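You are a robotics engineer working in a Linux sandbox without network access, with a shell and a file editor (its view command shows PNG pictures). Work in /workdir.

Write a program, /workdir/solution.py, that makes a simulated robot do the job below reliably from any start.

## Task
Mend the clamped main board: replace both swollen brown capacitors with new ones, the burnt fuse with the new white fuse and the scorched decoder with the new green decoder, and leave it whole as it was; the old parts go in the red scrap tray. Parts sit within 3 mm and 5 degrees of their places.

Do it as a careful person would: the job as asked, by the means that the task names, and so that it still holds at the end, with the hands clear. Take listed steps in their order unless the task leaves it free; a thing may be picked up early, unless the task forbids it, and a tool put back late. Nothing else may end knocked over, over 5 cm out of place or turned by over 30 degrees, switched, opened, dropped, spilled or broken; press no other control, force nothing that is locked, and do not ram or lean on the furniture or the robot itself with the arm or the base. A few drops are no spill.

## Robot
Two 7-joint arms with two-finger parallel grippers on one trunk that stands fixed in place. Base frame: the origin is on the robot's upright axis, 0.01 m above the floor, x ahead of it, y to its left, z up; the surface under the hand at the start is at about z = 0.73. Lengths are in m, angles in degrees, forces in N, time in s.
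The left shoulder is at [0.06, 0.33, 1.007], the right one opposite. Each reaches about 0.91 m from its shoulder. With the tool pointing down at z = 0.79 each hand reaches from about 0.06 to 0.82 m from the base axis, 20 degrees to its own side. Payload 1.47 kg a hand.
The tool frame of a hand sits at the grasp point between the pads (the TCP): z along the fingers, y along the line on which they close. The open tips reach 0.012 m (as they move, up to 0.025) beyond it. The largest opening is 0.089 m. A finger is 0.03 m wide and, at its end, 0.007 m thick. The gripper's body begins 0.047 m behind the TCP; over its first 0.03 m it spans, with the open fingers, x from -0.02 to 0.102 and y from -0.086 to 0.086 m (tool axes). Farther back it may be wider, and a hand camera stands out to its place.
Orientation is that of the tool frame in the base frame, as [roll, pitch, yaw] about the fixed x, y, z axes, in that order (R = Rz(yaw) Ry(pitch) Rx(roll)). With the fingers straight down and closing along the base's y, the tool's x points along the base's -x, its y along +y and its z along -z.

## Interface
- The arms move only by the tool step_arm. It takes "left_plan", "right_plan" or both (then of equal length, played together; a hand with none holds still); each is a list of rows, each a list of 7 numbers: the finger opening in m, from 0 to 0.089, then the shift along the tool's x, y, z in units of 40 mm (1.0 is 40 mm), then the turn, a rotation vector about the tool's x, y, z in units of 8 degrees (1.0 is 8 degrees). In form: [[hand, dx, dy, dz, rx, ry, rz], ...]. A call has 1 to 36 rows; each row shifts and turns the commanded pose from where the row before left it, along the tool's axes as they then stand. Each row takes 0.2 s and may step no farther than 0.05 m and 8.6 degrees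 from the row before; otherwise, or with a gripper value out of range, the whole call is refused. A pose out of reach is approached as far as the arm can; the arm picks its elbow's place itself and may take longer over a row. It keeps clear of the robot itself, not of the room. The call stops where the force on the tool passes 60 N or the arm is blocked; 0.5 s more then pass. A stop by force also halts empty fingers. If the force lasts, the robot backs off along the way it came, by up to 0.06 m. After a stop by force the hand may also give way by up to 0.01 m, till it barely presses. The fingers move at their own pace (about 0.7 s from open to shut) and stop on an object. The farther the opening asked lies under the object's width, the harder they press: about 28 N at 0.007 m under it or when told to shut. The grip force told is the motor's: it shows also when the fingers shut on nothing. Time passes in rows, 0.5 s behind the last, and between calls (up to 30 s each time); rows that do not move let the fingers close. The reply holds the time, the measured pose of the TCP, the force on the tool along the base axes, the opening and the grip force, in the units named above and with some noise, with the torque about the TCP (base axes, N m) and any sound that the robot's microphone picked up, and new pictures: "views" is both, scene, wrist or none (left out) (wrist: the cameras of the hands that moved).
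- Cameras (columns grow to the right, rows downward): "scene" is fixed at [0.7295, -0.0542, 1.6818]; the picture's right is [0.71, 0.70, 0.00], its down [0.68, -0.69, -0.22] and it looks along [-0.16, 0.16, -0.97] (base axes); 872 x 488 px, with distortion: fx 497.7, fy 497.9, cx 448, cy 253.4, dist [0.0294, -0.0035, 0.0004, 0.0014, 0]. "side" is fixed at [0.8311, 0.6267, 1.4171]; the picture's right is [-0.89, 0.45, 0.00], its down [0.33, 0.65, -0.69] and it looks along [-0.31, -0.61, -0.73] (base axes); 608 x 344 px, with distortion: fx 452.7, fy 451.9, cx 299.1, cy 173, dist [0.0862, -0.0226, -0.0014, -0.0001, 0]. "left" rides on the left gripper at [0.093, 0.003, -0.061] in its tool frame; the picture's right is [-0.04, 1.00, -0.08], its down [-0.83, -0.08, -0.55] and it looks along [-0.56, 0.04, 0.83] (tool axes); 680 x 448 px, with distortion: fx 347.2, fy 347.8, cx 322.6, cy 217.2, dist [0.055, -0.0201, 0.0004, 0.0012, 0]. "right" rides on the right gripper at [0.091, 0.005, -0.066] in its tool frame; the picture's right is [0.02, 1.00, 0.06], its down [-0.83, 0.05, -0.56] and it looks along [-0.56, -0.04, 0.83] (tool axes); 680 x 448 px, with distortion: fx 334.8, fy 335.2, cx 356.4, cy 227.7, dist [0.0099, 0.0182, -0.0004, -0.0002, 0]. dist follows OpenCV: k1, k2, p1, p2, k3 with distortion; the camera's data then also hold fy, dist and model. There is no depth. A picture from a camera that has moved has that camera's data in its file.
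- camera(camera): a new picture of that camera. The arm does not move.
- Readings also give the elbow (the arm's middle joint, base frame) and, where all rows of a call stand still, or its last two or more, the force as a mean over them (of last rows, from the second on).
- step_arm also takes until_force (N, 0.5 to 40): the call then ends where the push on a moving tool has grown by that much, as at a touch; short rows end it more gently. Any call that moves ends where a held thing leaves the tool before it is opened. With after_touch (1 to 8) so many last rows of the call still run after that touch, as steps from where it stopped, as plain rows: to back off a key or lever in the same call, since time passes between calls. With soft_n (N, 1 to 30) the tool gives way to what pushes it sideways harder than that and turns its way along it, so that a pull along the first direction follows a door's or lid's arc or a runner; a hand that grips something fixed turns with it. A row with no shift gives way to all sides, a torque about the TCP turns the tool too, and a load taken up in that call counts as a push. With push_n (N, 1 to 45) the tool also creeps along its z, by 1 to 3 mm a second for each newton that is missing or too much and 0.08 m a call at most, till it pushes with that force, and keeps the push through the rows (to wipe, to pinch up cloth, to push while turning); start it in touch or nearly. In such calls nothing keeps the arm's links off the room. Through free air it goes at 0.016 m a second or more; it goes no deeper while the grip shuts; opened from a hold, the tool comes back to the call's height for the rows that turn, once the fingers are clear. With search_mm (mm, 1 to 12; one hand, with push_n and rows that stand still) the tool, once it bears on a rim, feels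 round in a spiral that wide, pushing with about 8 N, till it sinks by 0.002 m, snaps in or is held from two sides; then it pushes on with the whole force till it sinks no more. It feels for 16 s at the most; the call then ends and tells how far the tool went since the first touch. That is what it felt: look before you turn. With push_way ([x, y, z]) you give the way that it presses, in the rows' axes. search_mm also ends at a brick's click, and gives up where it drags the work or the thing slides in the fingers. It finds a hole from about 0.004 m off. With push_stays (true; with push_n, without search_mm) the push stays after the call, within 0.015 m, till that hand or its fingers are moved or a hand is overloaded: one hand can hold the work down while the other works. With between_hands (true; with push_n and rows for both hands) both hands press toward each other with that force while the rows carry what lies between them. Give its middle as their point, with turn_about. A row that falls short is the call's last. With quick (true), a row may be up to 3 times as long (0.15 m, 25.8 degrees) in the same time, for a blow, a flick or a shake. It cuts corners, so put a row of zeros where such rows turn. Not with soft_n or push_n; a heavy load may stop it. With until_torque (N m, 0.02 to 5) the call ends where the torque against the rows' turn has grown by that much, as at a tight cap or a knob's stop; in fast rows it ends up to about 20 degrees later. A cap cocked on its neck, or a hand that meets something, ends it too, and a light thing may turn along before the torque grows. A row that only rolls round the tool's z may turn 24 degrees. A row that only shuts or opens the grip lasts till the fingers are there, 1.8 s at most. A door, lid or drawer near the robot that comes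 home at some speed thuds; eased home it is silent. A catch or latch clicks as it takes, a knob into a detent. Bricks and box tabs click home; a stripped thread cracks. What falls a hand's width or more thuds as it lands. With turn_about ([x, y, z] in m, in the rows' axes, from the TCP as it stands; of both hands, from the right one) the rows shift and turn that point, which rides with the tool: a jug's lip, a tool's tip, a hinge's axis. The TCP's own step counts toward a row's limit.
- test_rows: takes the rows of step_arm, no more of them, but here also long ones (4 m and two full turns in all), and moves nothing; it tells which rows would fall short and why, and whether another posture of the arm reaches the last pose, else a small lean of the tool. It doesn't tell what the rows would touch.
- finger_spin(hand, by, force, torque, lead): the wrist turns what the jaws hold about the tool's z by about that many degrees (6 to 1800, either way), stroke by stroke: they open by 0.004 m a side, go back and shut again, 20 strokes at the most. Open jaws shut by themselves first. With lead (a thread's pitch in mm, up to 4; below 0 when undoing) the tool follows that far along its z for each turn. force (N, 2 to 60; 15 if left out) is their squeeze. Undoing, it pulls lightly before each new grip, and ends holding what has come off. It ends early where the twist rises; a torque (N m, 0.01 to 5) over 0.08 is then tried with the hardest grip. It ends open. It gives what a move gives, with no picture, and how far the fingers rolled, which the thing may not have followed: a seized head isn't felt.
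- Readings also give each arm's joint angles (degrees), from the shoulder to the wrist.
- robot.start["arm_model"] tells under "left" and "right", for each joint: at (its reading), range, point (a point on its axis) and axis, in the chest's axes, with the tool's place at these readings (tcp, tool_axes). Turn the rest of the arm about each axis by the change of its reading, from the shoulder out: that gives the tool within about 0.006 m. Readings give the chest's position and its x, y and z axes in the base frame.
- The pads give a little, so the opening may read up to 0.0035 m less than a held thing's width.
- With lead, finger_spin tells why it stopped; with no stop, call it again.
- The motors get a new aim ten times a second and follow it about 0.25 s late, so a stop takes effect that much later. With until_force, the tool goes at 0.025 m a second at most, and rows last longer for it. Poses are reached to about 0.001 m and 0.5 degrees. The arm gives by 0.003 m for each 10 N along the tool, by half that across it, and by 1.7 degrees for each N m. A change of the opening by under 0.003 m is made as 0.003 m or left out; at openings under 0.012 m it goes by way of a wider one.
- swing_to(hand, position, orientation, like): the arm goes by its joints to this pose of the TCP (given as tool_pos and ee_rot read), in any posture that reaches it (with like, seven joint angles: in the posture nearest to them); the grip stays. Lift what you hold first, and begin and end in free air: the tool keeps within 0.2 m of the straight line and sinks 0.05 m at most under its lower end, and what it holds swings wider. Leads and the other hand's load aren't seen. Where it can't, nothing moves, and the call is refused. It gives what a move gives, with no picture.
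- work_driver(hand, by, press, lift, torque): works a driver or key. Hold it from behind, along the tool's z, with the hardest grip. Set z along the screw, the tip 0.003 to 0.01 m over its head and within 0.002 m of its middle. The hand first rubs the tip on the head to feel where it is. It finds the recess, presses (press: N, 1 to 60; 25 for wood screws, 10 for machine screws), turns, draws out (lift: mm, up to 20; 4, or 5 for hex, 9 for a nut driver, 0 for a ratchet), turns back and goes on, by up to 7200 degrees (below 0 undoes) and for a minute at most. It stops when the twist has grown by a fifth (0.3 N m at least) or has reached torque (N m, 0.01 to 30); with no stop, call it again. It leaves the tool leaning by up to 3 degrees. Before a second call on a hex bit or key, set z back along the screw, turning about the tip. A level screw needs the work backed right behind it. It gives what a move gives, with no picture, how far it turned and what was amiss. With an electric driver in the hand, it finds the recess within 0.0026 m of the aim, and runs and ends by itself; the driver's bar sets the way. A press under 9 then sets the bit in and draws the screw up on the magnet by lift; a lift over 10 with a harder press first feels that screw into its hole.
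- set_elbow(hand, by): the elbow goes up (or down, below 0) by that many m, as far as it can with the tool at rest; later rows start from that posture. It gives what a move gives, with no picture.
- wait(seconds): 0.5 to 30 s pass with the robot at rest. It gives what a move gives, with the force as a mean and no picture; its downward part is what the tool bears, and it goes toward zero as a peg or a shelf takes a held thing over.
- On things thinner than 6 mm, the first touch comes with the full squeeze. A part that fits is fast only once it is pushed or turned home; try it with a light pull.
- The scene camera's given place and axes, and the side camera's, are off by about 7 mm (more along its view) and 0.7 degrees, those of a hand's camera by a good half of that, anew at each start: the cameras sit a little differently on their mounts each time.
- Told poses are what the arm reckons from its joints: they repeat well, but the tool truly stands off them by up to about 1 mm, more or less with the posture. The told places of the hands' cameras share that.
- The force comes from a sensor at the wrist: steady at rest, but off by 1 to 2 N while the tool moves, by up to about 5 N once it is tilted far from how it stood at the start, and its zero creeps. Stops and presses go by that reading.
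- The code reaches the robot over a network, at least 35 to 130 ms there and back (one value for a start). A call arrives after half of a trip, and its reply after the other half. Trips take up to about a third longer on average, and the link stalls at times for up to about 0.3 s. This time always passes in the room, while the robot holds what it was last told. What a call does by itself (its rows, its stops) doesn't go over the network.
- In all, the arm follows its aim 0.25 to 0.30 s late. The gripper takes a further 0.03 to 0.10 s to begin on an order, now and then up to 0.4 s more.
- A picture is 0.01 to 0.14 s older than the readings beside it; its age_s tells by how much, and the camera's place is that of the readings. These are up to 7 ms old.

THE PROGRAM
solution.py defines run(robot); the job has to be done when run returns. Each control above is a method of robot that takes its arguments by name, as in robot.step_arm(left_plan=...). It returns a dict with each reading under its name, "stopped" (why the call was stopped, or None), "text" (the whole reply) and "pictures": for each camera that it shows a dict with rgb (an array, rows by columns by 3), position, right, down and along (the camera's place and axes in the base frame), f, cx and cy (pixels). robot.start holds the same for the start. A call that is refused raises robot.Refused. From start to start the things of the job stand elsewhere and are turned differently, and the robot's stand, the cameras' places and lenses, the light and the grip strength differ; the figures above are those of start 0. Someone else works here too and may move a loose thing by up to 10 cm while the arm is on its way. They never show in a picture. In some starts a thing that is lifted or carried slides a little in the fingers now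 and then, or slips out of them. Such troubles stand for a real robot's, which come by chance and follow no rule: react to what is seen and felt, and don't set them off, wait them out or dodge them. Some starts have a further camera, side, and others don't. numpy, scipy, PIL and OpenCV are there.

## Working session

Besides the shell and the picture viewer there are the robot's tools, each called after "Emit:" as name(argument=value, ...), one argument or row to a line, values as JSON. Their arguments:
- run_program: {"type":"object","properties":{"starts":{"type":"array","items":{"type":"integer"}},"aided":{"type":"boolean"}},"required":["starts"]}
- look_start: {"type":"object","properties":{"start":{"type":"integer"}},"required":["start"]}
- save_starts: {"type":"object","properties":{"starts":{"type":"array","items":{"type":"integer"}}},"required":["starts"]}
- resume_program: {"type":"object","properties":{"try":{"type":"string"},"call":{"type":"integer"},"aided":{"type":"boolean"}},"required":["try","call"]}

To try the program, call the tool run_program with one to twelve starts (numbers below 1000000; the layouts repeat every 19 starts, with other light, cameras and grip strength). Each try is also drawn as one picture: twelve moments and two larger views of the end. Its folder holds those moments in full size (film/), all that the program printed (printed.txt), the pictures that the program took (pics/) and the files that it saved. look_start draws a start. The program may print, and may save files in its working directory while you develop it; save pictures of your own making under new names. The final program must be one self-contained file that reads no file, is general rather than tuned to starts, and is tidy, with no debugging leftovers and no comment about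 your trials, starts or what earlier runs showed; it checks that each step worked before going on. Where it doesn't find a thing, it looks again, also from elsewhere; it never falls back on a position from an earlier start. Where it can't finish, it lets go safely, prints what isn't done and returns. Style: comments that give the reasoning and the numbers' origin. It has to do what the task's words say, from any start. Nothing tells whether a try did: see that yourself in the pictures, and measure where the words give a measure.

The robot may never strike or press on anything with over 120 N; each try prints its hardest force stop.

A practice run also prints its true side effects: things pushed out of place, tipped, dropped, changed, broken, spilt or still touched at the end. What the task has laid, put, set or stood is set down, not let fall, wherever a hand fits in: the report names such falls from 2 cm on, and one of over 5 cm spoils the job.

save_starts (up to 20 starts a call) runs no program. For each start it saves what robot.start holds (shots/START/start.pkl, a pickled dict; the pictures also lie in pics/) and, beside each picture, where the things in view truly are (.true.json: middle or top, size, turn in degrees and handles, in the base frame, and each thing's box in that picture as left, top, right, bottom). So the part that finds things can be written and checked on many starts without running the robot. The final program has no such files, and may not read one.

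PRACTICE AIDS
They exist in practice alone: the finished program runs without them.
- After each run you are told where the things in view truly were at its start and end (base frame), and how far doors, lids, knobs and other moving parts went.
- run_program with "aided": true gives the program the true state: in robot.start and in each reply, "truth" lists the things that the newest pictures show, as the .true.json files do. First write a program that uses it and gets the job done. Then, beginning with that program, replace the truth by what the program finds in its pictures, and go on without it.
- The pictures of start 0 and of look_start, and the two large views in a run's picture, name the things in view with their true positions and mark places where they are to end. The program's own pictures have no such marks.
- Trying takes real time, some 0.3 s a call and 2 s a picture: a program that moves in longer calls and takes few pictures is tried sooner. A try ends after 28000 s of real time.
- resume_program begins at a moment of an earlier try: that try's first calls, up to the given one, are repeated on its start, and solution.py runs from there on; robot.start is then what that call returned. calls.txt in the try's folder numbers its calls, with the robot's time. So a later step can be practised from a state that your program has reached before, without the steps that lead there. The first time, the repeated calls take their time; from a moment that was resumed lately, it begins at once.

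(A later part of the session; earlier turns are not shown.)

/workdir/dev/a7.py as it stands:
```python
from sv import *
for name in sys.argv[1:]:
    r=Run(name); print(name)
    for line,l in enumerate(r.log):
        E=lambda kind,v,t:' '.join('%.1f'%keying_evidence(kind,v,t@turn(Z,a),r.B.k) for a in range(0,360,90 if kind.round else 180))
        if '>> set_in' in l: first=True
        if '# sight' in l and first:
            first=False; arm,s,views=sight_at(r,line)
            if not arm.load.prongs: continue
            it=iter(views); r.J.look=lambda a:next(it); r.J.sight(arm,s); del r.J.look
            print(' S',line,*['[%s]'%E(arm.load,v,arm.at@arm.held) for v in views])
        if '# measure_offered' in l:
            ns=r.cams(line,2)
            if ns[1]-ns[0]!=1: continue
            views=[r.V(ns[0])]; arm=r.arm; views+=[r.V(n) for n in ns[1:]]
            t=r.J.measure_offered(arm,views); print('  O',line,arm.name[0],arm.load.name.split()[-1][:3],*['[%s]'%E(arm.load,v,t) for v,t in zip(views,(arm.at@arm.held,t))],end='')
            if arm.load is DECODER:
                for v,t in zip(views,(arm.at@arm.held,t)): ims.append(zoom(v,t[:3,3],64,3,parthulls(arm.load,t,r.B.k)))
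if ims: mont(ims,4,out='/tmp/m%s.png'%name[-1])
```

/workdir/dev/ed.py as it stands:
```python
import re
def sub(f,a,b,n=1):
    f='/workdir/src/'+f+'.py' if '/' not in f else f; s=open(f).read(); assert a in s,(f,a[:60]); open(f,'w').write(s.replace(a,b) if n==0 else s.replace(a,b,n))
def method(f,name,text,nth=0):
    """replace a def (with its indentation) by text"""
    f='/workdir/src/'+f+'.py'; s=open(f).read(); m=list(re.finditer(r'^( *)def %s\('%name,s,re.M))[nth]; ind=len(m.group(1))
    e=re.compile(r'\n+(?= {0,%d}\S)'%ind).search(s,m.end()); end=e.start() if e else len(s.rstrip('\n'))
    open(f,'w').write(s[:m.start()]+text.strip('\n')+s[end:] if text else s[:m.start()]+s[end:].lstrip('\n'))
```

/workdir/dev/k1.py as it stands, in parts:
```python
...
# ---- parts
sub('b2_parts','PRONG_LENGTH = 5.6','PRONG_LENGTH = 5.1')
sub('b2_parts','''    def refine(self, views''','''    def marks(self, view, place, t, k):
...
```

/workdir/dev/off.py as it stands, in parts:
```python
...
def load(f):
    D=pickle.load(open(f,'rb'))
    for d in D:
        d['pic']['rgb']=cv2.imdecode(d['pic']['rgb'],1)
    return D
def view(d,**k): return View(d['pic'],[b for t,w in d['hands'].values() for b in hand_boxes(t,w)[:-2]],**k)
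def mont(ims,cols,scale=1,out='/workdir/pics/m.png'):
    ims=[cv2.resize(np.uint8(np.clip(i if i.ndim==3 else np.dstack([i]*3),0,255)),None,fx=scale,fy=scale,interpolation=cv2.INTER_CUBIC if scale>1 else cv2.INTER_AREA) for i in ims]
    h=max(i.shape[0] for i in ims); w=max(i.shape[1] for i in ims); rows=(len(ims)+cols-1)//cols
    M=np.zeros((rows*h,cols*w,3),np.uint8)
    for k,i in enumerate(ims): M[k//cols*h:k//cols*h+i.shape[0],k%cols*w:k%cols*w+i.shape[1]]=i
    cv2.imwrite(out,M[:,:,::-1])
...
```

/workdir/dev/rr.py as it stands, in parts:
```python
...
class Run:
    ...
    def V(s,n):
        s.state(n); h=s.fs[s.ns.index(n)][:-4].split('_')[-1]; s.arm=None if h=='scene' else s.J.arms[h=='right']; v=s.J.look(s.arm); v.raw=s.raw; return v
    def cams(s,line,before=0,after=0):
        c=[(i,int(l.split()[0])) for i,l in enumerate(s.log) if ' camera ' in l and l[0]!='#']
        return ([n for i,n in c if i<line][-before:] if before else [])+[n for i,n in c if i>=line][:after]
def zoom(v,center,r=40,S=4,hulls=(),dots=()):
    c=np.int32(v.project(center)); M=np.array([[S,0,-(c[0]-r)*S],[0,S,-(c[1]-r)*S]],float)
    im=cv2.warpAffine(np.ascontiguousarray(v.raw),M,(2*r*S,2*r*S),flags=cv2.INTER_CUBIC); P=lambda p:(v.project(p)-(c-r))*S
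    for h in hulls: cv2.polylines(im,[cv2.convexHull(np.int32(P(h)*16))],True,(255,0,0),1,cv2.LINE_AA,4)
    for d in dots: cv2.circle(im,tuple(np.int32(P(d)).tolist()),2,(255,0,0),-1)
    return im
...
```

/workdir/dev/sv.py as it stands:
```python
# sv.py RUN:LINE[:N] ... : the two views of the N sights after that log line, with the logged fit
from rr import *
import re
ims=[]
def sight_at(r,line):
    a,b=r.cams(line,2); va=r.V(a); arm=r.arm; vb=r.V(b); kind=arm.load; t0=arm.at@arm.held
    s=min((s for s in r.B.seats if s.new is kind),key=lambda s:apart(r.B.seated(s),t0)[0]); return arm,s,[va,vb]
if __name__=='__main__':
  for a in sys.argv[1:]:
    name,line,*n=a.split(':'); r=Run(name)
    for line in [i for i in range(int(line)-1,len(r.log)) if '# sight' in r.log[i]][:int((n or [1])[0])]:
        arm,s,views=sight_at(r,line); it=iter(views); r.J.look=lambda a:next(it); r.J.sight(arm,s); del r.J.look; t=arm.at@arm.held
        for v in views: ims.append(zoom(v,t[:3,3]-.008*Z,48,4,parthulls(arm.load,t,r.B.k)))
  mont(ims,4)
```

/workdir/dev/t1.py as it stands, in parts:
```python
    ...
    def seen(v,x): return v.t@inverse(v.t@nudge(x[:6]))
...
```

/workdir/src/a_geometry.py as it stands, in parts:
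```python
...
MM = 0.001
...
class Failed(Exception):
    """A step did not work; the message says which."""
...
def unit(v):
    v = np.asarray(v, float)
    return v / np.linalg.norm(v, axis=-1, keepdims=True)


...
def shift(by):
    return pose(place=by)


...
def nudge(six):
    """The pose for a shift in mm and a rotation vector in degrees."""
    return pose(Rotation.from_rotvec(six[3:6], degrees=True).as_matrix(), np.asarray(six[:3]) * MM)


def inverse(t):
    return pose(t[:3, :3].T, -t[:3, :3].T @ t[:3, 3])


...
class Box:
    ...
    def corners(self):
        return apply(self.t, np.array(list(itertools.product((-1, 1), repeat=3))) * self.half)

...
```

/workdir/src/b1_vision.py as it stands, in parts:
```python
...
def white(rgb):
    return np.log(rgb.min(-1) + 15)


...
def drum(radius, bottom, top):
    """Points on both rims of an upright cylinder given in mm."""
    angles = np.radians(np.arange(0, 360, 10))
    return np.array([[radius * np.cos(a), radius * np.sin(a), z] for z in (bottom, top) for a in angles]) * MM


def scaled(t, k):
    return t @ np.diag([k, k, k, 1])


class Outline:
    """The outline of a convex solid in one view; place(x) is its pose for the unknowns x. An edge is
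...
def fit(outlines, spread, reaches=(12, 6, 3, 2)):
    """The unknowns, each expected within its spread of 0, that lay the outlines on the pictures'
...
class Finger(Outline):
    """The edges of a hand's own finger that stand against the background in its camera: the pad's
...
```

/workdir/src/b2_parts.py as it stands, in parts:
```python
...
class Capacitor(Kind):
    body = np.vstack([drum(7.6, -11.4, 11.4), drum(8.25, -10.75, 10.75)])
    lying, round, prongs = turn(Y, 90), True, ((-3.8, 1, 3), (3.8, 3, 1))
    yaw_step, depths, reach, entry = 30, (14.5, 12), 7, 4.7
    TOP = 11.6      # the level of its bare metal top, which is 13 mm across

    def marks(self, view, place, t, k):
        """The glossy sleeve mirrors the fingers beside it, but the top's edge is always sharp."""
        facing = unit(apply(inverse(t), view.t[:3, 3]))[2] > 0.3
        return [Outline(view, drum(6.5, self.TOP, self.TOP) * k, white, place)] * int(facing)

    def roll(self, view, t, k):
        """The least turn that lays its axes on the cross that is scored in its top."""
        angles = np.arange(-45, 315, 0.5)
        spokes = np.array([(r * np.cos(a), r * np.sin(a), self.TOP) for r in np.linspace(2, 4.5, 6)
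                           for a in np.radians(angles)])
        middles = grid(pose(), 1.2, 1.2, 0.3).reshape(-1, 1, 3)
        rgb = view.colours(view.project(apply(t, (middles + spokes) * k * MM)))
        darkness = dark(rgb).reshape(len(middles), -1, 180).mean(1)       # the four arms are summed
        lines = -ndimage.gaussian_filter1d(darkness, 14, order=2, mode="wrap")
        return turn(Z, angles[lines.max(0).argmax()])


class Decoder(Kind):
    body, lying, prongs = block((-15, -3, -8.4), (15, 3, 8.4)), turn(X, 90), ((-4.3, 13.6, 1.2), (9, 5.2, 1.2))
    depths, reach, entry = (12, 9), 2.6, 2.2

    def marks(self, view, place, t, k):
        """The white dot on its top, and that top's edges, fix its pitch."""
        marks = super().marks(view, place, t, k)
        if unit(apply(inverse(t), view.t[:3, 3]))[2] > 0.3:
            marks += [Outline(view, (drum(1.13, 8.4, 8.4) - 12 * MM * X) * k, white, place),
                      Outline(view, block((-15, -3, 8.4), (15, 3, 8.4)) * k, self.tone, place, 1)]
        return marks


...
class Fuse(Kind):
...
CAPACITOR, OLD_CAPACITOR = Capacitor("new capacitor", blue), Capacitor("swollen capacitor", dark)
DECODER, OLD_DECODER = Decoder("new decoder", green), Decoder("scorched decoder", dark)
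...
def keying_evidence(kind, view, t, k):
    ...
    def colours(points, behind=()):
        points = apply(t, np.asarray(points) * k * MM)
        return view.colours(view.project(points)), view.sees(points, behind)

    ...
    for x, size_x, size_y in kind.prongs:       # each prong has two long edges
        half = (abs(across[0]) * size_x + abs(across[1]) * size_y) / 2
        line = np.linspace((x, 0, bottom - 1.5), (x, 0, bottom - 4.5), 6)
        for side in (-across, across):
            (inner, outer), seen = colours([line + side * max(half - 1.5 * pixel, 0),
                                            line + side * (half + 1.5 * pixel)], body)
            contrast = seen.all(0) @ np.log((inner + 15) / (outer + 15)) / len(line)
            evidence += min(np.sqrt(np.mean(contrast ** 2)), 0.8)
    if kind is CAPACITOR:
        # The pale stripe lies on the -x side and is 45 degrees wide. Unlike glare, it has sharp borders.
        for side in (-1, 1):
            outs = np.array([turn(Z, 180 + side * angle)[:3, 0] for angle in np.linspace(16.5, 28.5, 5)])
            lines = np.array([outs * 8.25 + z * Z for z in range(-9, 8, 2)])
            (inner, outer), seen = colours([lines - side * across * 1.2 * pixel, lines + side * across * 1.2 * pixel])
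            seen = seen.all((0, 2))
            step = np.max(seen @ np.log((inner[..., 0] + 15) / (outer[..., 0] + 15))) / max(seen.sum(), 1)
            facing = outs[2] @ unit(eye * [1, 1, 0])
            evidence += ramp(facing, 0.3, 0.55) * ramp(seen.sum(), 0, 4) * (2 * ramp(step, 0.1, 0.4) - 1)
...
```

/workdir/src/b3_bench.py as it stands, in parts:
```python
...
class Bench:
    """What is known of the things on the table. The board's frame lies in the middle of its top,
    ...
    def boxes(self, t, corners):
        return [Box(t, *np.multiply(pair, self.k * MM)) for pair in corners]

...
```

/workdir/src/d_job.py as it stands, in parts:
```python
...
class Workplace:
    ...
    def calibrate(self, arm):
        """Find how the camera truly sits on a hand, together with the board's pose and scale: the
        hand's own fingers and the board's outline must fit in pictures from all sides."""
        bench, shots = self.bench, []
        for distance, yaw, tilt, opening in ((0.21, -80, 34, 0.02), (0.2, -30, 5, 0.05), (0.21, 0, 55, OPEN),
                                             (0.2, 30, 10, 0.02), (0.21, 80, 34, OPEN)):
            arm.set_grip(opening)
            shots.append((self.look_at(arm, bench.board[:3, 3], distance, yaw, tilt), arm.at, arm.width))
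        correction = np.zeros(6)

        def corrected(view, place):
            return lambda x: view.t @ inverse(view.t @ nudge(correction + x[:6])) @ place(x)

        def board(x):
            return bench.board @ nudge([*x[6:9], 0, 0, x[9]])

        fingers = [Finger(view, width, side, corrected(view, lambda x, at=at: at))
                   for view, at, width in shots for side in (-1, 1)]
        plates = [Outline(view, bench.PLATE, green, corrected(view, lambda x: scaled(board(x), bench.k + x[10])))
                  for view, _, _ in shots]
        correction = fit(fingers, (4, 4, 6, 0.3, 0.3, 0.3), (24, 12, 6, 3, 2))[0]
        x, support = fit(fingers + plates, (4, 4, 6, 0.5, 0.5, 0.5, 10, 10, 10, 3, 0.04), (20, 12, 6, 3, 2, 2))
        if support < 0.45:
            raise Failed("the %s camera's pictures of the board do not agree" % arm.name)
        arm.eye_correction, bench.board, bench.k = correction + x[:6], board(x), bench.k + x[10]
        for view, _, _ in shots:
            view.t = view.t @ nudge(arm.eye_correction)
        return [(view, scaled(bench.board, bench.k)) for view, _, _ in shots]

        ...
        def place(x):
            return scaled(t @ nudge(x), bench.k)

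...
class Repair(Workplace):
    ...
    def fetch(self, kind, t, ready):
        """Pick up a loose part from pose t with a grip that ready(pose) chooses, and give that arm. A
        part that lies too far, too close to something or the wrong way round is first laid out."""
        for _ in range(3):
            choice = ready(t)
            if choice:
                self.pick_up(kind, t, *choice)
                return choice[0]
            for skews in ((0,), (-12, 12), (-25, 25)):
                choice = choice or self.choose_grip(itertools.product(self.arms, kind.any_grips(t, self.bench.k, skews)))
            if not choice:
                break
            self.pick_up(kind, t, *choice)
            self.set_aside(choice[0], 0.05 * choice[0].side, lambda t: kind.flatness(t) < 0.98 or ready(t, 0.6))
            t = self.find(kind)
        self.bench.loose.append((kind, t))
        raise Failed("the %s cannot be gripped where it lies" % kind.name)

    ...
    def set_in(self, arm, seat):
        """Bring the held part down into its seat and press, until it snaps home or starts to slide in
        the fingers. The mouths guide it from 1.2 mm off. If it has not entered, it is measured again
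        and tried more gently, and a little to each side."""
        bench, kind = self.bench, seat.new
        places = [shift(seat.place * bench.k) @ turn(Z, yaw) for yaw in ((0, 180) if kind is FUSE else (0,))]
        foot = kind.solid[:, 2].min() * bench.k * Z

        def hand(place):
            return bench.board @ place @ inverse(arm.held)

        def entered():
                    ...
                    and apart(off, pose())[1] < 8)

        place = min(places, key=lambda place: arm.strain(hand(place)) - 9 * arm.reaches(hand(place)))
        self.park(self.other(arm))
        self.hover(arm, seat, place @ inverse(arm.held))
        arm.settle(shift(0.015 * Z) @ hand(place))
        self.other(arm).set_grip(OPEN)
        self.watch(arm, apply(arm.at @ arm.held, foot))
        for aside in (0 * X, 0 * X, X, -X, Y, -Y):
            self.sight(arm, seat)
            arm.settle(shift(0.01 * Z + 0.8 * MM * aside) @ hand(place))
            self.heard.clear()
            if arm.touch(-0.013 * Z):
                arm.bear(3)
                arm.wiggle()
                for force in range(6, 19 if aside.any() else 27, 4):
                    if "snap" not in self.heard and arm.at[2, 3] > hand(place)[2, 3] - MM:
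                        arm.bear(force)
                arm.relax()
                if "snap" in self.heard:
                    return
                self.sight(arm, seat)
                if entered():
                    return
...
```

View /workdir/pics/m.png

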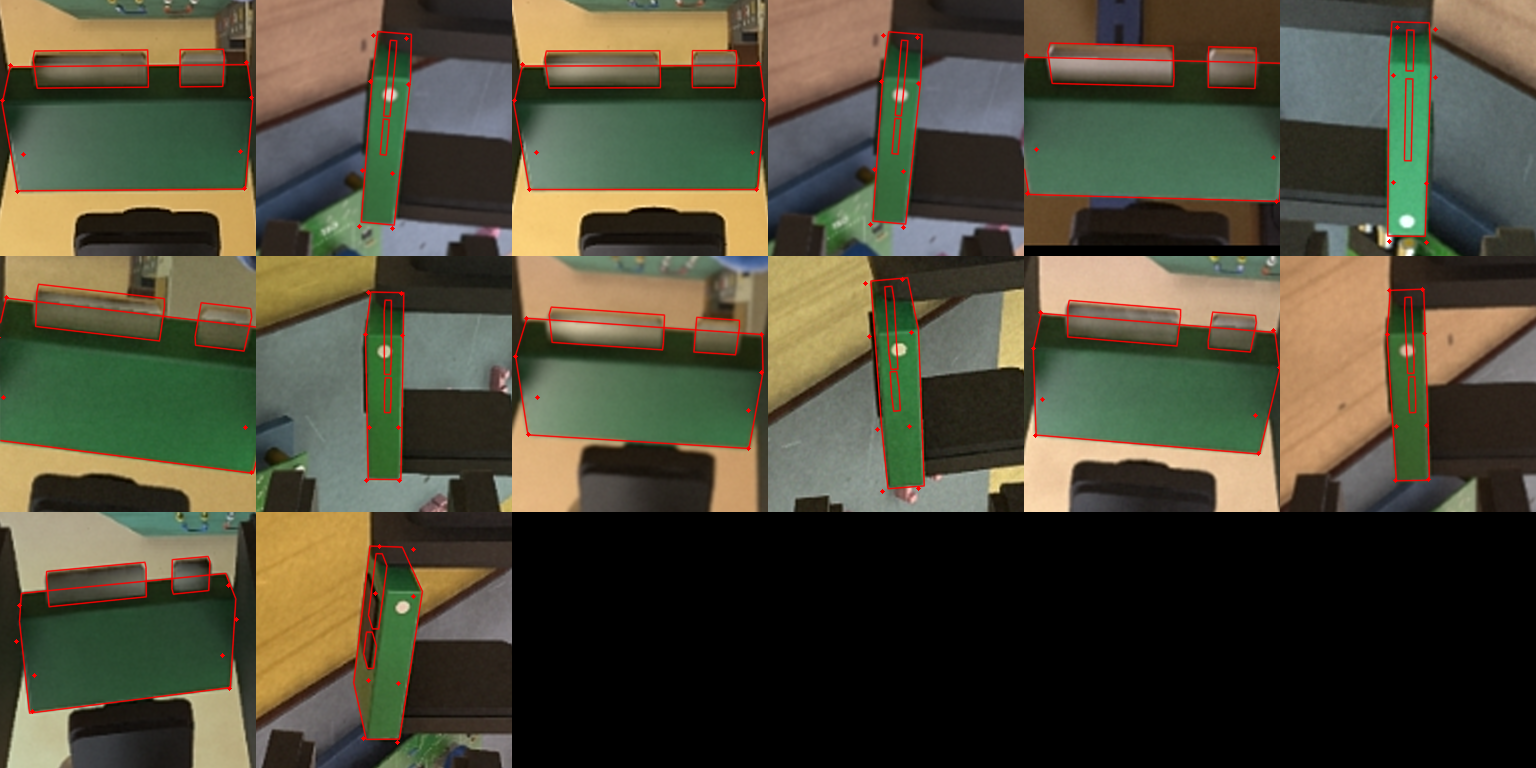

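```bash
cd /workdir/dev && python - <<'E'
from ed import *
sub('b2_parts','''    if kind is CAPACITOR:
        # The pale''','''    if kind is DECODER and unit(eye)[2] > 0.3:      # the dot is brighter than the top's other end
        (dot, plain), seen = colours([kind.dot / MM * [side, 1, 1] for side in (1, -1)])
        evidence += seen.all() * np.clip(np.median(white(dot) - white(plain)), -0.8, 0.8)
    if kind is CAPACITOR:
        # The pale''')
sub('b2_parts','''    depths, reach, entry = (12, 9), 2.6, 2.2
''','''    depths, reach, entry = (12, 9), 2.6, 2.2
    dot = drum(1.13, 8.4, 8.4) - 12 * MM * X
''')
sub('b2_parts','(drum(1.13, 8.4, 8.4) - 12 * MM * X) * k, white','self.dot * k, white')
E
(python a7.py 020_start13 020_start14 020_start15 016_start11 > /tmp/o1 &  python a7.py 020_start16 020_start17 020_start18 >/tmp/o2; wait); cat /tmp/o1 /tmp/o2
```

```text
020_start13
  O 243 r cap [2.0 0.6 -1.2 0.2] [0.5 0.5 -0.3 -1.5] S 273 [0.5 0.5 -0.5 -1.5] [0.0 -0.4 -1.0 0.0]
  O 405 r cap [0.9 -1.4 0.8 0.7] [0.5 0.5 -1.4 -0.5] S 436 [0.5 0.5 -0.5 -1.5] [0.0 0.5 -1.0 0.0]
  O 521 l cap [2.5 0.7 1.2 -1.3] [1.5 0.5 0.5 -1.5] S 553 [1.5 0.5 0.5 -1.5] [1.0 -0.5 0.0 0.0]
  O 949 l dec [1.1 0.2] [0.7 -0.7] S 999 [0.7 -0.7] [1.2 0.4]
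  O 1374 l dec [1.2 0.4] [0.8 -0.8] S 1422 [0.8 -0.8] [1.3 0.5]
020_start14
  O 243 r cap [2.1 0.6 -1.0 -0.1] [0.5 0.5 -0.4 -1.5] S 272 [0.5 0.5 -0.5 -1.5] [0.0 0.2 -1.2 0.0]
  O 370 l cap [2.0 0.3 1.5 0.7] [1.5 0.5 0.5 -1.5] S 400 [1.5 0.5 0.5 -1.5] [1.2 -0.5 0.0 0.0]
  O 800 r dec [2.8 0.9] [0.8 -0.8] S 833 [0.5 -0.5] [0.9 0.1]
020_start15
  O 340 r cap [2.2 -1.3 1.7 0.6] [1.0 -1.4 0.5 0.5] S 373 [0.5 0.5 1.5 -1.5] [0.0 -0.2 1.3 0.0]
  O 488 r cap [1.4 -0.0 -1.0 0.6] [1.5 -1.5 0.5 0.5] S 519 [0.5 0.5 -0.5 -1.5] [0.0 -0.6 -1.5 0.0]
  O 631 r cap [1.3 0.7 1.2 -0.2] [0.5 0.5 -0.2 -1.5] S 660 [0.5 0.5 -0.3 -1.5] [0.1 -0.8 -1.6 0.0]
016_start11
  O 243 r cap [1.6 -0.2 -1.0 0.6] [0.5 0.5 -0.2 -1.2] S 270 [0.5 0.5 -0.5 -1.5] [0.2 -0.2 -1.2 0.0]
  O 377 r cap [1.6 0.5 -0.6 0.6] [0.5 -1.3 -0.5 0.5] S 405 [0.5 0.5 -0.5 -1.5] [0.2 -0.1 -0.9 0.0]
  O 711 l dec [1.4 0.4] [0.7 -0.5] S 741 [0.4 -0.4] [1.0 0.5]
020_start16
  O 240 r cap [2.1 0.6 -0.6 0.1] [1.7 -0.9 0.5 0.5] S 270 [0.5 0.5 -0.5 -1.5] [0.0 -0.5 -1.2 0.0]
  O 325 l cap [1.4 0.6 -0.8 0.7] [1.5 0.5 0.5 -1.5] S 354 [1.5 0.5 0.5 -1.5] [1.2 -0.8 0.0 0.0]
  O 722 l dec [0.9 0.2] [0.7 -0.7] S 752 [0.8 -0.8] [1.0 0.4]
020_start17
  O 248 l cap [1.8 0.0 0.8 0.7] [0.5 -0.4 -1.5 0.5] S 285 [1.5 0.5 0.5 -1.5] [1.5 -0.8 0.0 0.0]
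  O 410 r cap [1.9 0.6 -0.3 -0.4] [0.5 0.5 -0.6 -0.9] S 442 [0.5 0.5 -0.5 -1.4] [0.1 -0.8 -1.3 0.0]
  O 813 l dec [1.0 0.6] [0.6 -0.6] S 847 [0.4 -0.4] [1.7 0.6]
020_start18
  O 250 r cap [2.1 1.0 -0.3 0.6] [0.5 0.5 -0.2 -1.2] S 279 [0.5 0.5 -0.5 -1.5] [0.1 -0.5 -0.9 0.0]
  O 363 l cap [1.1 0.5 1.4 0.6] [1.5 0.5 0.5 -1.3] S 392 [1.5 0.5 0.5 -1.5] [1.3 -0.5 0.0 0.0]
  O 859 l dec [0.5 0.1] [0.7 -0.7] S 890 [0.8 -0.8] [0.8 0.4]
```

```bash
cd /workdir/dev && python - <<'E'
from ed import *
sub('b2_parts','(14.5, 12), 7, 4.7','(14.5, 12), 7, 2.4')
sub('d_job','''        the fingers. The mouths guide it from 1.2 mm off. If it has not entered, it is measured again
        and tried more gently, and a little to each side."""''','''        the fingers. The mouths guide it from 1.2 mm off. If it has not entered, it is lifted, measured
        anew and tried again."""''')
sub('d_job','for aside in (0 * X, 0 * X, X, -X, Y, -Y):','for _ in range(3):')
sub('d_job','shift(0.01 * Z + 0.8 * MM * aside)','shift(0.01 * Z)')
sub('d_job','range(6, 19 if aside.any() else 27, 4)','range(6, 27, 4)')
E
cat > c1.py <<'E'
# replay calibrations
from rr import *
import off
D=[]
for R in sorted(glob.glob('/workdir/runs/0*')):
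    name=R.split('/')[-1]
    if name<'013' or name[:3] in('017','018','019'): continue
    try: r=Run(name)
    except Exception as ex: print(name,ex); continue
    ls=[i for i,l in enumerate(r.log) if 'fit calibrate' in l][::2]
    for line in ls[:3]:
        ns=r.cams(line,5); shots=[]
        for n in ns:
            v=r.V(n); v.raw=None; v.rgb=np.float16(v.rgb); shots.append((v,r.arm.at,r.arm.width))
        D.append(dict(name=name,line=line,shots=shots,board=r.B.board,k=r.B.k,arm=r.arm.name))
        print(name,line,r.arm.name,r.log[line][16:],r.log[line+1][16:])
pickle.dump(D,open('/tmp/cal.pkl','wb'))
E
python c1.py
```

```text
013_start1 [Errno 2] No such file or directory: '/workdir/runs/013_start1/rec.pkl'
013_start2 [Errno 2] No such file or directory: '/workdir/runs/013_start2/rec.pkl'
013_start3 [Errno 2] No such file or directory: '/workdir/runs/013_start3/rec.pkl'
014_start1 25 left e [0.4 2.0 0.9 -0.0 0.1 0.3] 0.83 e [0.3 -0.8 0.3 -0.4 -0.1 0.1 -8.4 -3.6 7.7 0.9 0.0] 0.78
014_start1 47 right e [3.0 -1.6 8.1 -0.0 0.1 -0.1] 0.53 e [-0.2 0.1 0.0 0.1 0.0 -0.2 -0.9 0.1 -0.5 0.0 0.0] 0.55
014_start2 24 left e [3.0 4.4 -1.9 -0.1 0.0 -0.1] 0.72 e [-0.4 -0.1 -0.0 -0.0 0.2 -0.0 2.6 -7.4 -0.4 1.8 -0.0] 0.70
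014_start2 49 right e [-0.2 0.2 -2.8 -0.1 -0.1 0.1] 0.94 e [-0.1 -0.0 -0.0 -0.0 0.1 0.1 -1.5 -0.8 -0.1 -0.1 -0.0] 0.80
014_start3 24 left e [-0.0 -1.3 -1.1 -0.1 -0.1 0.2] 0.61 e [0.2 0.1 0.0 0.0 -0.0 0.1 4.8 -1.2 6.5 -1.1 0.0] 0.64
014_start3 49 right e [1.7 0.5 4.0 -0.0 -0.2 0.0] 0.84 e [-0.2 -0.1 0.1 -0.1 0.1 0.0 -0.5 -0.1 -0.2 0.2 -0.0] 0.67
014_start5 24 left e [2.5 2.1 1.3 -0.2 0.0 0.2] 0.74 e [0.3 -0.4 0.2 -0.3 -0.1 0.2 1.0 -4.9 3.9 -0.2 -0.0] 0.71
014_start5 45 right e [2.6 2.6 -1.3 -0.1 0.1 -0.2] 0.84 e [-0.2 -0.1 0.1 -0.1 0.1 -0.0 0.0 0.9 1.4 0.3 -0.0] 0.86
014_start6 26 left e [3.2 -4.7 3.3 0.0 0.1 0.1] 0.45 e [-0.1 -0.2 0.1 -0.1 0.0 0.0 13.8 0.7 8.2 2.2 0.0] 0.50
014_start6 47 right e [2.2 2.0 -5.1 0.2 -0.3 -0.0] 0.63 e [-0.1 0.1 0.0 0.0 0.1 0.0 -0.4 -0.2 -0.6 -0.1 0.0] 0.68
014_start8 25 left e [3.0 -0.3 0.9 -0.1 0.1 0.2] 0.77 e [-0.3 -0.1 -0.0 -0.1 0.2 0.0 4.1 -2.7 -4.3 1.3 -0.0] 0.79
014_start8 50 right e [-0.5 -3.1 -5.8 0.0 -0.1 0.3] 0.85 e [0.1 -0.4 0.2 -0.2 -0.0 0.1 -0.2 0.2 1.2 -0.1 -0.0] 0.76
015_start3 24 left e [0.1 -1.1 -1.2 -0.1 -0.1 0.1] 0.61 e [0.2 0.1 -0.0 0.1 -0.0 0.1 4.6 -1.2 6.7 -1.0 0.0] 0.63
015_start3 49 right e [1.3 0.5 3.8 0.0 -0.1 -0.0] 0.84 e [-0.1 -0.3 0.2 -0.2 0.1 0.0 -0.2 -0.2 -0.5 0.1 -0.0] 0.68
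015_start5 24 left e [2.4 2.3 1.4 -0.1 0.2 0.1] 0.74 e [0.6 -0.4 0.2 -0.3 -0.3 0.1 -3.1 -4.5 3.9 -0.2 -0.0] 0.70
015_start5 45 right e [2.4 3.1 -0.9 -0.0 0.2 -0.2] 0.85 e [0.2 -0.2 0.1 -0.1 -0.1 -0.1 -0.0 0.8 1.7 0.3 -0.0] 0.85
016_start10 25 left e [1.3 -1.3 0.4 0.0 0.2 0.2] 0.89 e [0.0 -1.1 0.4 -0.6 -0.0 -0.0 0.3 -2.4 1.7 -1.8 0.0] 0.72
016_start10 49 right e [-5.0 -2.6 2.6 0.2 0.2 -0.0] 0.81 e [-0.3 0.4 -0.2 0.2 0.1 -0.0 -0.4 0.3 0.4 -0.0 0.0] 0.73
016_start11 25 left e [-2.2 5.9 9.1 0.0 0.0 -0.1] 0.94 e [-0.1 -0.5 0.2 -0.3 0.1 -0.0 -2.2 -7.7 3.0 -3.5 0.0] 0.81
016_start11 50 right e [0.0 -1.3 -0.7 0.1 0.1 0.1] 0.58 e [-0.3 -0.2 0.1 -0.1 0.2 0.0 0.4 -0.6 -2.1 -0.1 0.0] 0.58
016_start12 25 left e [-0.3 3.2 9.8 0.1 0.2 -0.2] 0.83 e [-0.2 -0.2 0.1 -0.1 0.1 -0.0 -4.9 -3.2 0.7 0.9 -0.0] 0.79
016_start12 50 right e [0.3 -4.4 3.1 0.1 -0.1 -0.0] 0.74 e [0.2 0.3 -0.1 0.2 -0.1 0.1 -0.4 1.1 1.5 0.0 -0.0] 0.75
016_start9 24 left e [-2.0 1.9 4.4 -0.0 0.0 -0.1] 0.83 e [0.2 -0.2 0.1 -0.1 -0.1 -0.0 -0.1 -1.7 -6.3 -1.0 0.0] 0.76
016_start9 49 right e [-4.9 1.6 1.9 0.1 0.1 0.4] 0.94 e [-0.2 -0.9 0.3 -0.5 0.1 0.0 -0.6 0.9 -0.7 0.3 0.0] 0.79
020_start13 23 left e [1.9 3.1 4.8 0.0 0.1 0.3] 0.82 e [0.4 -0.1 0.1 -0.1 -0.2 0.0 0.7 -4.5 0.7 -1.4 0.0] 0.69
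020_start13 47 right e [-1.5 -1.5 5.0 0.1 -0.0 -0.0] 0.80 e [-0.3 -0.4 0.2 -0.3 0.2 0.0 0.1 -0.6 -0.2 0.0 -0.0] 0.79
020_start14 23 left e [-1.6 2.7 -0.6 -0.0 0.2 0.6] 0.73 e [-0.1 -0.6 0.2 -0.3 0.1 0.0 -2.8 -3.6 0.3 -0.2 0.0] 0.74
020_start14 47 right e [5.1 3.4 2.8 -0.1 0.1 -0.2] 0.54 e [-0.0 -0.4 0.2 -0.2 0.0 -0.0 -0.0 1.2 -0.9 -0.0 -0.0] 0.60
020_start15 21 left e [-3.1 -6.1 -6.5 0.1 -0.0 0.1] 0.76 e [0.4 -0.6 0.2 -0.3 -0.2 0.0 0.2 2.3 10.7 0.2 -0.1] 0.24
020_start15 45 left e [-3.0 -6.1 -6.7 0.1 -0.0 0.1] 0.74 e [0.5 -0.6 0.2 -0.3 -0.2 0.0 0.1 2.2 11.0 0.2 -0.1] 0.27
020_start15 69 left e [-3.1 -6.1 -6.5 0.1 0.0 0.1] 0.83 e [0.5 -0.6 0.2 -0.3 -0.2 0.0 -2.6 3.8 10.9 0.2 -0.0] 0.11
020_start16 24 left e [-5.0 -2.7 1.2 0.0 -0.1 0.0] 0.59 e [0.3 -0.2 0.0 -0.1 -0.2 0.0 3.1 1.7 11.7 -2.0 0.0] 0.64
020_start16 46 right e [-1.3 3.6 3.5 -0.1 0.0 -0.1] 0.88 e [0.3 -0.3 0.2 -0.2 -0.2 0.0 -0.6 -0.4 -0.8 0.1 0.0] 0.83
020_start17 23 left e [4.1 2.4 7.9 0.1 0.0 0.2] 0.93 e [0.5 -0.5 0.3 -0.3 -0.2 0.0 5.5 -8.2 6.4 -2.0 0.0] 0.69
020_start17 44 right e [-4.2 -3.1 -1.0 0.0 -0.0 0.0] 0.86 e [-0.1 -0.7 0.3 -0.4 0.1 0.0 0.5 0.4 0.4 -0.1 0.0] 0.79
020_start18 23 left e [-0.7 3.3 3.7 0.0 0.0 -0.1] 0.82 e [-0.2 -0.7 0.3 -0.4 0.1 0.0 -2.6 -6.4 -0.4 1.5 -0.0] 0.77
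020_start18 47 right e [3.2 0.5 -1.7 0.1 0.1 0.0] 0.88 e [0.1 -0.4 0.1 -0.2 -0.1 0.0 1.3 -1.0 -1.2 -0.1 0.0] 0.72
```

```bash
cd /workdir/dev && cat > c2.py <<'E'
from rr import *
rng=np.random.default_rng(0)
for d in pickle.load(open('/tmp/cal.pkl','rb')):
    shots=d['shots']
    for v,_,_ in shots: v.rgb=np.float32(v.rgb)
    correction=np.zeros(6); B=d['board']; K=d['k']
    corrected=lambda view,place:(lambda x: view.t @ inverse(view.t @ nudge(correction + x[:6])) @ place(x))
    board=lambda x: B @ nudge([*x[6:9], 0, 0, x[9]])
    fingers = [Finger(view, width, side, corrected(view, lambda x, at=at: at)) for view, at, width in shots for side in (-1, 1)]
    plates = [Outline(view, Bench.PLATE, green, corrected(view, lambda x: scaled(board(x), K + x[10]))) for view, _, _ in shots]
    correction,s0=fit(fingers, (4, 4, 6, 0.3, 0.3, 0.3), (24, 12, 6, 3, 2))
    out=[]
    if d['arm']=='right': continue
    for trial in range(3):
        B=d['board']@nudge([*rng.normal(0,5,3)*(trial>0),0,0,0]); K=d['k']
        x,s=fit(plates,(*[1e-3]*6,10,10,10,3,.04),(40,30,20,12,6,3,2))
        B,K=board(x),K+x[10]
        x,s2=fit(fingers+plates,(4,4,6,.5,.5,.5,3,3,3,1,.02),(6,3,2,2))
        out.append('%.2f %.2f %.3f %.1f|'%(s,s2,K+x[10],board(x)[2,3]*1000))
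    print(d['name'][4:],'%.2f'%s0,*out)
E
time python c2.py
```

```text
start1 0.83 0.69 0.78 1.303 777.6| 0.68 0.78 1.303 777.6| 0.68 0.78 1.303 777.6|
start2 0.68 0.73 0.70 1.241 769.6| 0.73 0.66 1.241 769.6| 0.73 0.69 1.241 769.6|
start3 0.60 0.79 0.64 1.304 776.5| 0.79 0.64 1.304 776.5| 0.82 0.65 1.304 776.5|
start5 0.79 0.79 0.71 1.259 773.9| 0.79 0.71 1.259 773.9| 0.79 0.71 1.259 773.9|
start6 0.44 0.80 0.49 1.308 778.2| 0.80 0.49 1.308 778.2| 0.80 0.49 1.308 778.2|
start8 0.79 0.73 0.78 1.230 765.7| 0.74 0.78 1.230 765.7| 0.73 0.78 1.230 765.7|
start3 0.60 0.81 0.65 1.302 776.7| 0.80 0.66 1.302 776.7| 0.78 0.65 1.302 776.7|
start5 0.77 0.78 0.70 1.258 773.9| 0.78 0.70 1.258 773.9| 0.78 0.70 1.258 773.9|
start10 0.89 0.61 0.72 1.285 771.7| 0.61 0.72 1.285 771.7| 0.61 0.72 1.285 771.7|
start11 0.94 0.81 0.81 1.286 773.0| 0.80 0.81 1.286 773.0| 0.81 0.81 1.286 773.0|
start12 0.83 0.80 0.79 1.235 770.7| 0.80 0.80 1.235 770.7| 0.80 0.80 1.235 770.7|
start9 0.83 0.82 0.75 1.288 763.7| 0.82 0.76 1.288 763.7| 0.81 0.78 1.288 763.7|
start13 0.82 0.76 0.69 1.284 770.6| 0.76 0.69 1.284 770.7| 0.76 0.69 1.284 770.7|
start14 0.73 0.76 0.74 1.283 770.3| 0.76 0.74 1.283 770.3| 0.75 0.74 1.283 770.3|
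start15 0.76 0.77 0.77 1.323 780.7| 0.77 0.77 1.323 780.7| 0.77 0.77 1.323 780.7|
start15 0.72 0.74 0.76 1.320 781.1| 0.74 0.76 1.320 781.1| 0.74 0.75 1.320 781.1|
start15 0.85 0.69 0.77 1.319 781.2| 0.68 0.77 1.319 781.2| 0.69 0.77 1.319 781.1|
start16 0.59 0.79 0.61 1.315 781.7| 0.79 0.64 1.315 781.7| 0.79 0.64 1.315 781.7|
start17 0.93 0.67 0.71 1.307 776.4| 0.67 0.69 1.307 776.4| 0.67 0.70 1.307 776.4|
start18 0.82 0.79 0.77 1.250 769.6| 0.78 0.77 1.250 769.6| 0.79 0.77 1.250 769.6|
real	0m16.636s
user	0m16.652s
sys	0m0.188s
```

```bash
cd /workdir/dev && python - <<'E'
from ed import *
sub('d_job','''        x, support = fit(fingers + plates, (4, 4, 6, 0.5, 0.5, 0.5, 10, 10, 10, 3, 0.04), (20, 12, 6, 3, 2, 2))
        if support < 0.45:
            raise Failed("the %s camera's pictures of the board do not agree" % arm.name)
''','''        x, support = fit(plates, (*[0.001] * 6, 10, 10, 10, 3, 0.04), (40, 30, 20, 12, 6, 3, 2))
        if support < 0.4:
            raise Failed("the %s camera's pictures of the board do not agree" % arm.name)
        bench.board, bench.k = board(x), bench.k + x[10]
        x = fit(fingers + plates, (4, 4, 6, 0.5, 0.5, 0.5, 3, 3, 3, 1, 0.02), (6, 3, 2, 2))[0]
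''')
E
cd ..; W=170 ./lg 020_start18 470 497 a; W=170 ./lg 020_start18 570 590 a
```

```text
470:341 496.3 sw R 0 [350.2 -380.2 970.3] F [0.3 -0.3 0.3] w 18.8 [-9 -35 0 147 0 67 -9] 
471:342 498.5 sw L 0 [513.9 267 885.8] F [0.6 -0.6 -0.2] w 88.7 [27 -6 -27 153 -43 -2 36] 
472:343 camera left
473:# spot_loose -> ((1.56 decoder T([504.3 224.6 741] [90 0 100])) (2.85 fuse T([594.3 268.6 747.7] [0 0 60])) (0.423 fuse T([497.3 172.6 740] [0 0 90]))) 0.7s
474:344 501.3 sw L 0 [567.5 335 851.3] F [0.5 -0.6 -0.1] w 88.7 [7 7 -9 147 -5 -9 6] 
475:345 502.3 st L 2 [566.9 334.3 845.8] F [0.2 -0.6 -0.1] w 88.7 
476:346 camera left
477:# fit measure_loose [-0.1 -0.1 1 4.3 -3.5 2.1] 0.90
478:# fit examine [0 -0.2 0 0 0 -0.8] 0.87
479:# examine -> T([594.2 268.4 747.8] [0 0 61]) 1.1s
480:# choose_grip -> (left Grip(T([596.2 272 774] [-180 -40 -119]) 5.6 c2.4) 0.005) 0.0s
481:# >> pick_up (fuse T([594.2 268.4 747.8] [0 0 61]) left Grip(T([596.2 272 774] [-180 -40 -119]) 5.6 c2.4) 0.005)
482:347 503.8 st L 1 [566.8 334.2 845.8] F [0.2 -0.8 0] w 10.4 
483:348 504.9 st L 2 [566.8 334.6 862.3] F [0.2 -0.6 0] w 10.4 
484:349 508.5 sw L 0 [596.6 271.7 862.9] F [0.6 -0.4 0.4] w 10.4 [-8 37 1 85 31 84 -136] 
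485:350 509.6 st L 3 [595.9 271.6 818.2] F [0.1 -0.2 0] w 10.4 
486:351 camera left
487:# fit pick_up [-0.2 0.3 -0.1 0 0 0] 1.00
488:352 513.1 st L 14 [596.2 272.1 783.5] F [0.3 -0.4 -0.1] w 10.4 
489:# settle [0.2 -0.1 0] [0.1 0.1 -0.1]
490:353 514.7 st L 6 until_=3 [596.5 272.3 777.9] F [0.4 0.3 0.2] w 10.4 TOUCH 
491:354 515.5 st L 1 [596.5 272.2 778.1] F [0.5 0.2 0.2] w 10.4 
492:355 516.2 st L 1 [596.5 272.2 778.1] F [0.3 0.2 0.2] w 10.4 
493:# FAILED in pick_up the fingers met something beside the fuse
494:# >> let_go ()
495:356 517.6 st L 4 [596.1 272.5 798.5] F [0.3 -0.4 -0.2] w 10.4 
496:357 519.1 st L 4 [596 272.7 862.7] F [0.1 -0.3 0.1] w 10.4 
497:358 522.3 sw L 0 [350 379.6 970.1] F [-0.4 -0.4 0.1] w 10.4 [-9 -35 0 148 0 67 -9] 
570:# >> pick_up (fuse T([594.4 268.2 747.8] [0 0 61]) left Grip(T([601.6 281.5 773.2] [180 -10 61]) 5.6 c0.6) 0.014)
571:403 593 st L 1 [568.2 334.3 846.6] F [0.6 -0.7 -0.2] w 19.9 
572:404 594.2 st L 2 [568 334.1 863.1] F [0.5 -0.5 -0.5] w 19.9 
573:405 596.3 sw L 0 [602.1 281.2 860.6] F [0.1 -0.8 -0.4] w 19.9 [8 18 0 112 -13 46 78] 
574:406 597.5 st L 3 [602.4 281.3 818.1] F [0.7 -1 -0.1] w 19.9 
575:407 camera left
576:# fit pick_up [-1 0 -0.2 0 0 -0.3] 0.88
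577:408 601 st L 14 [600.8 281.5 782.4] F [0.4 -0.7 -0.2] w 19.9 
578:# settle [0.1 0.1 -0.3] [0.2 0 -0.1]
579:409 603 st L 6 until_=3 [600.6 281.8 772.9] F [0.2 -0.2 0] w 19.9 TOUCH 
580:410 603.7 st L 1 [600.6 281.8 772.9] F [0 -0.2 0] w 19.9 
581:411 604.5 st L 1 [600.6 281.8 772.9] F [0 -0.3 -0.2] w 19.9 
582:412 605.5 st L 1 [600.6 281.8 773] F [0.3 -0.6 -0.1] w 5.5 
583:413 607 st L 5 [600.4 282.2 818.4] F [0.3 -0.4 -0.4] w 5.5 
584:# >> set_aside (left 0.05 .)
585:414 608.5 st L 3 [600.4 281.8 862.2] F [0.1 -0.9 -0.4] w 5.5 
586:415 610.7 sw L 0 [427.4 68.9 927.9] F [0.5 -1 -0.2] w 5.5 [33 -13 2 147 0 22 2] 
587:416 camera left
588:# choose_grip -> (right Grip(T([475.9 49.9 766.3] [180 -40 1]) 5.6 c2.4) 0.014) 0.0s
589:417 612.5 sw L 0 [495.3 50.4 862.4] F [0.1 -0.8 -0.3] w 5.5 [34 11 0 123 -9 36 42] 
590:418 613.6 st L 3 [495.5 49.8 810.6] F [0.6 -0.8 -0.2] w 5.5 
```

```bash
cd /workdir; W=170 ./lg 020_start13 888 912 a;  W=170 ./lg 020_start13 922 940 a
```

```text
888:613 912.1 sw R 0 [349.9 -379.6 969.2] F [0.5 -0.7 -0.1] w 21.6 [-9 -35 0 148 0 67 -9] 
889:614 914.2 sw L 0 [483.8 160.5 854.6] F [-0.6 -0.5 0.6] w 88.8 [18 -2 3 150 1 7 -1] 
890:615 camera left
891:# spot_loose -> ((1.52 decoder T([544.3 148.2 749.8] [90 0 50]))) 0.9s
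892:616 916.5 st L 3 [530.1 234.7 842.4] F [-0.5 0.1 0.5] w 88.8 
893:617 camera left
894:# fit measure_loose [-0.5 -0.5 2.5 0.1 -3.8 4.8] 1.00
895:# fit examine [0 -0.3 0 0 0 -0.1] 1.00
896:# examine -> T([543.8 147.3 749.8] [90 0 -125]) 1.2s
897:# choose_grip -> (left Grip(T([546.4 145.4 770.8] [180 0 -35]) 38.5 c0.0) 0.014) 0.0s
898:# >> pick_up (decoder T([543.8 147.3 749.8] [90 0 -125]) left Grip(T([546.4 145.4 770.8] [180 0 -35]) 38.5 c0.0) 0.014)
899:618 917.9 st L 1 [529.9 233.6 843.1] F [-0.2 -0.6 0.6] w 52.8 
900:619 919.1 st L 2 [529.5 233.6 861.8] F [-0.4 -0.9 0.4] w 52.8 
901:620 921 sw L 0 [546.8 145.4 857.5] F [-0.3 -0.5 0] w 52.8 [19 17 1 114 0 48 -14] 
902:621 922.2 st L 3 [546.8 144.8 816.5] F [-0.1 -0.1 0.2] w 52.8 
903:622 camera left
904:# fit pick_up [0.1 0 0 0 0 -0.2] 0.06
905:623 925.7 st L 14 [546.1 145.5 783.1] F [-0.3 -0.5 0.2] w 52.8 
906:# settle [-0.3 0.1 0.6] [-0.2 0.1 0.2]
907:624 927.5 st L 6 until_=3 [546.5 145.5 770.5] F [-0.1 -0.3 0.6] w 52.8 
908:625 928.7 st L 1 [546.5 145.5 770.5] F [0 -0.6 0.6] w 0 
909:626 929.9 st L 1 [546.6 145.6 770.2] F [-0.2 -0.3 0.4] w 52.8 
910:# FAILED in pick_up the left hand missed the decoder
911:# >> let_go ()
912:627 931.3 st L 4 [546.3 145.4 790.8] F [-0.1 -0.5 0.3] w 52.8 
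922:# fit measure_loose [0.6 0.8 -0.8 -1.1 -0.1 -0.5] 1.00
923:# fit examine [0.1 0.1 0 0 0 0.1] 1.00
924:# examine -> T([534.5 206.3 749.8] [90 0 -120]) 1.3s
925:# choose_grip -> (left Grip(T([547.7 198.6 770.8] [-180 0 -30]) 38.5 c1.1) 0.014) 0.0s
926:# >> pick_up (decoder T([534.5 206.3 749.8] [90 0 -120]) left Grip(T([547.7 198.6 770.8] [-180 0 -30]) 38.5 c1.1) 0.014)
927:635 942.2 st L 1 [522.3 289.3 854.7] F [0.2 -0.4 0.7] w 52.8 
928:636 943.3 st L 2 [522.1 289.4 862.3] F [0 -0.6 0.5] w 52.8 
929:637 945.7 sw L 0 [547.9 198.8 857.4] F [-0.2 -0.3 0.3] w 52.8 [13 14 1 118 0 47 -15] 
930:638 946.9 st L 3 [547.5 199.3 815.8] F [0 -0.4 0.4] w 52.8 
931:639 camera left
932:# fit pick_up [-0.4 -0.4 0.3 0 0 0] 1.00
933:640 950.4 st L 14 [547.6 198.5 782.8] F [-0.2 -0.2 0.5] w 52.8 
934:# settle [0.3 0.4 0] [-0.2 0.1 -0.2]
935:641 952.1 st L 6 until_=3 [547.2 198.7 771.5] F [0 -0.3 0.6] w 52.8 
936:642 953.7 st L 1 [547.2 198.8 771.5] F [0 -0.1 0.5] w 38.9 
937:643 955.3 st L 5 [547.5 198.5 816.3] F [-0.1 -0.3 -0.2] w 38.9 
938:# >> hand_over (left seat:decoder)
939:644 956.7 st L 3 [547 198.7 861.5] F [-0.1 -0.3 0.1] w 38.9 
940:645 959.7 sw L 0 [429.2 0.4 875] F [-0.3 -0.2 0.3] w 38.9 [27 5 3 135 74 38 59] 
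```

```bash
cd /workdir; grep -h "fit pick_up" runs/0{14,15,16,20}*/log.txt | awk '{print $NF}' | sort | tr '\n' ' '; grep -h ">> pick_up" runs/0{16,20}*/log.txt | awk '{print $4,$NF}' | sort | uniq -c; cd dev; python - <<'E'
from rr import *
r=Run('020_start18'); ims=[]
for n in (343,346,351):
    v=r.V(n); ims.append(zoom(v,np.array([.5942,.2684,.7478]),56,4,[b.corners() for b in r.B.boxes(r.B.mat,Bench.HOLDERS)]))
mont(ims,3)
E
```

```text
0.05 0.06 0.15 0.28 0.29 0.47 0.48 0.49 0.58 0.59 0.62 0.63 0.69 0.74 0.75 0.76 0.79 0.80 0.81 0.81 0.82 0.84 0.84 0.86 0.88 0.88 0.88 0.88 0.88 0.91 0.91 0.91 0.93 0.93 0.93 0.94 0.96 0.96 0.96 0.97 0.97 0.97 0.98 0.98 0.98 1.00 1.00 1.00 1.00 1.00 1.00 1.00 1.00 1.00 1.00 1.00 1.00 1.00 1.00 1.00 1.00 1.00 1.00 1.00 1.00 1.00 1.00 1.00 1.00 1.00 1.00 1.00 1.00 1.00 1.00 1.00 1.00 1.00 1.00 1.00 1.00 1.00 1.00 1.00 1.00 1.00 1.00 1.00 1.00 1.00 1.00 1.00 1.00 1.00 1.00 1.00 1.00 1.00 1.00 1.00 1.00 1.00 1.00 1.00 1.00 1.00 1.00 1.00 1.00 1.00 1.00 1.00 1.00 1.00 1.00 1.00       5 (new 0.005)
      1 (new 0.008)
     53 (new 0.014)
      7 (shield 0.014)
```

View /workdir/pics/m.png

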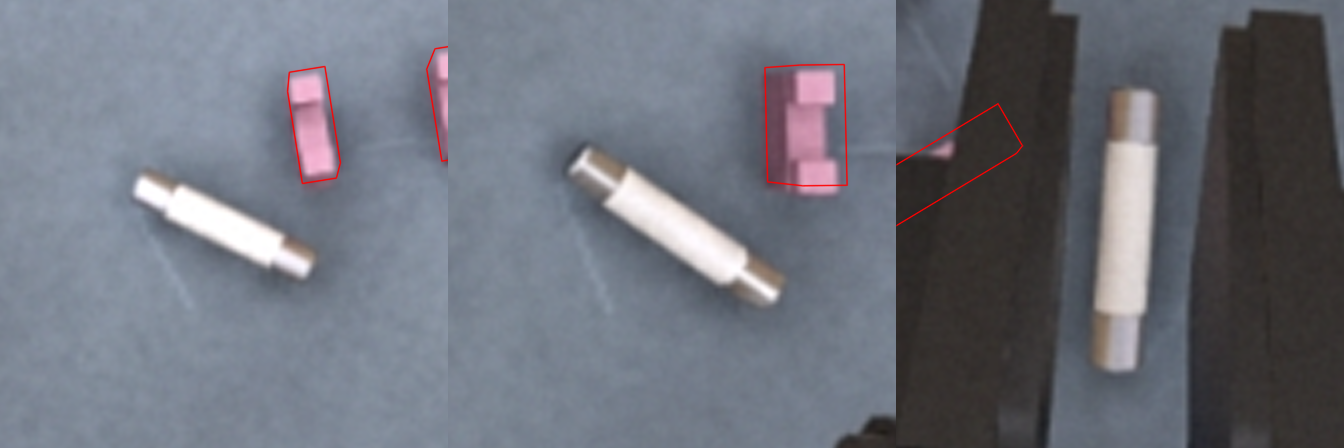

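```bash
cd /workdir; for f in runs/0{14,15,16,20}*/log.txt; do awk -v f=$f '/>> pick_up/{k=$4" "$5} /fit pick_up/{if($NF<0.5){s=$NF;n=NR}} n&&NR<=n+8&&/FAILED/{print f,n,k,s,$0;n=0} n&&NR==n+8{print f,n,k,s,"ok";n=0}' $f; done | cut -c1-150; grep -n "FAILED\|>> uncover" runs/020_start15/log.txt | cut -c1-150
```

```text
runs/014_start1/log.txt 306 (new capacitor 0.47 ok
runs/014_start1/log.txt 465 (new capacitor 0.29 # FAILED in pick_up the new capacitor is no longer where it was
runs/014_start1/log.txt 486 (new capacitor 0.48 ok
runs/014_start5/log.txt 300 (new capacitor 0.49 ok
runs/014_start6/log.txt 187 (new capacitor 0.05 # FAILED in pick_up the new capacitor is no longer where it was
runs/014_start6/log.txt 483 (new capacitor 0.28 # FAILED in pick_up the new capacitor is no longer where it was
runs/014_start6/log.txt 699 (new fuse 0.15 # FAILED in pick_up the new fuse is no longer where it was
runs/020_start13/log.txt 904 (new decoder 0.06 # FAILED in pick_up the left hand missed the new decoder
24:# FAILED in calibrate the left camera's pictures of the board do not agree
48:# FAILED in calibrate the left camera's pictures of the board do not agree
72:# FAILED in calibrate the left camera's pictures of the board do not agree
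96:# FAILED in calibrate the left camera's pictures of the board do not agree
404:# FAILED in press_home the new capacitor has slipped away
813:# >> uncover (seat:cover)
849:# FAILED in set_aside the shield cover has slipped away
852:# >> uncover (seat:cover)
853:# FAILED in find_cover a place could not be viewed
```

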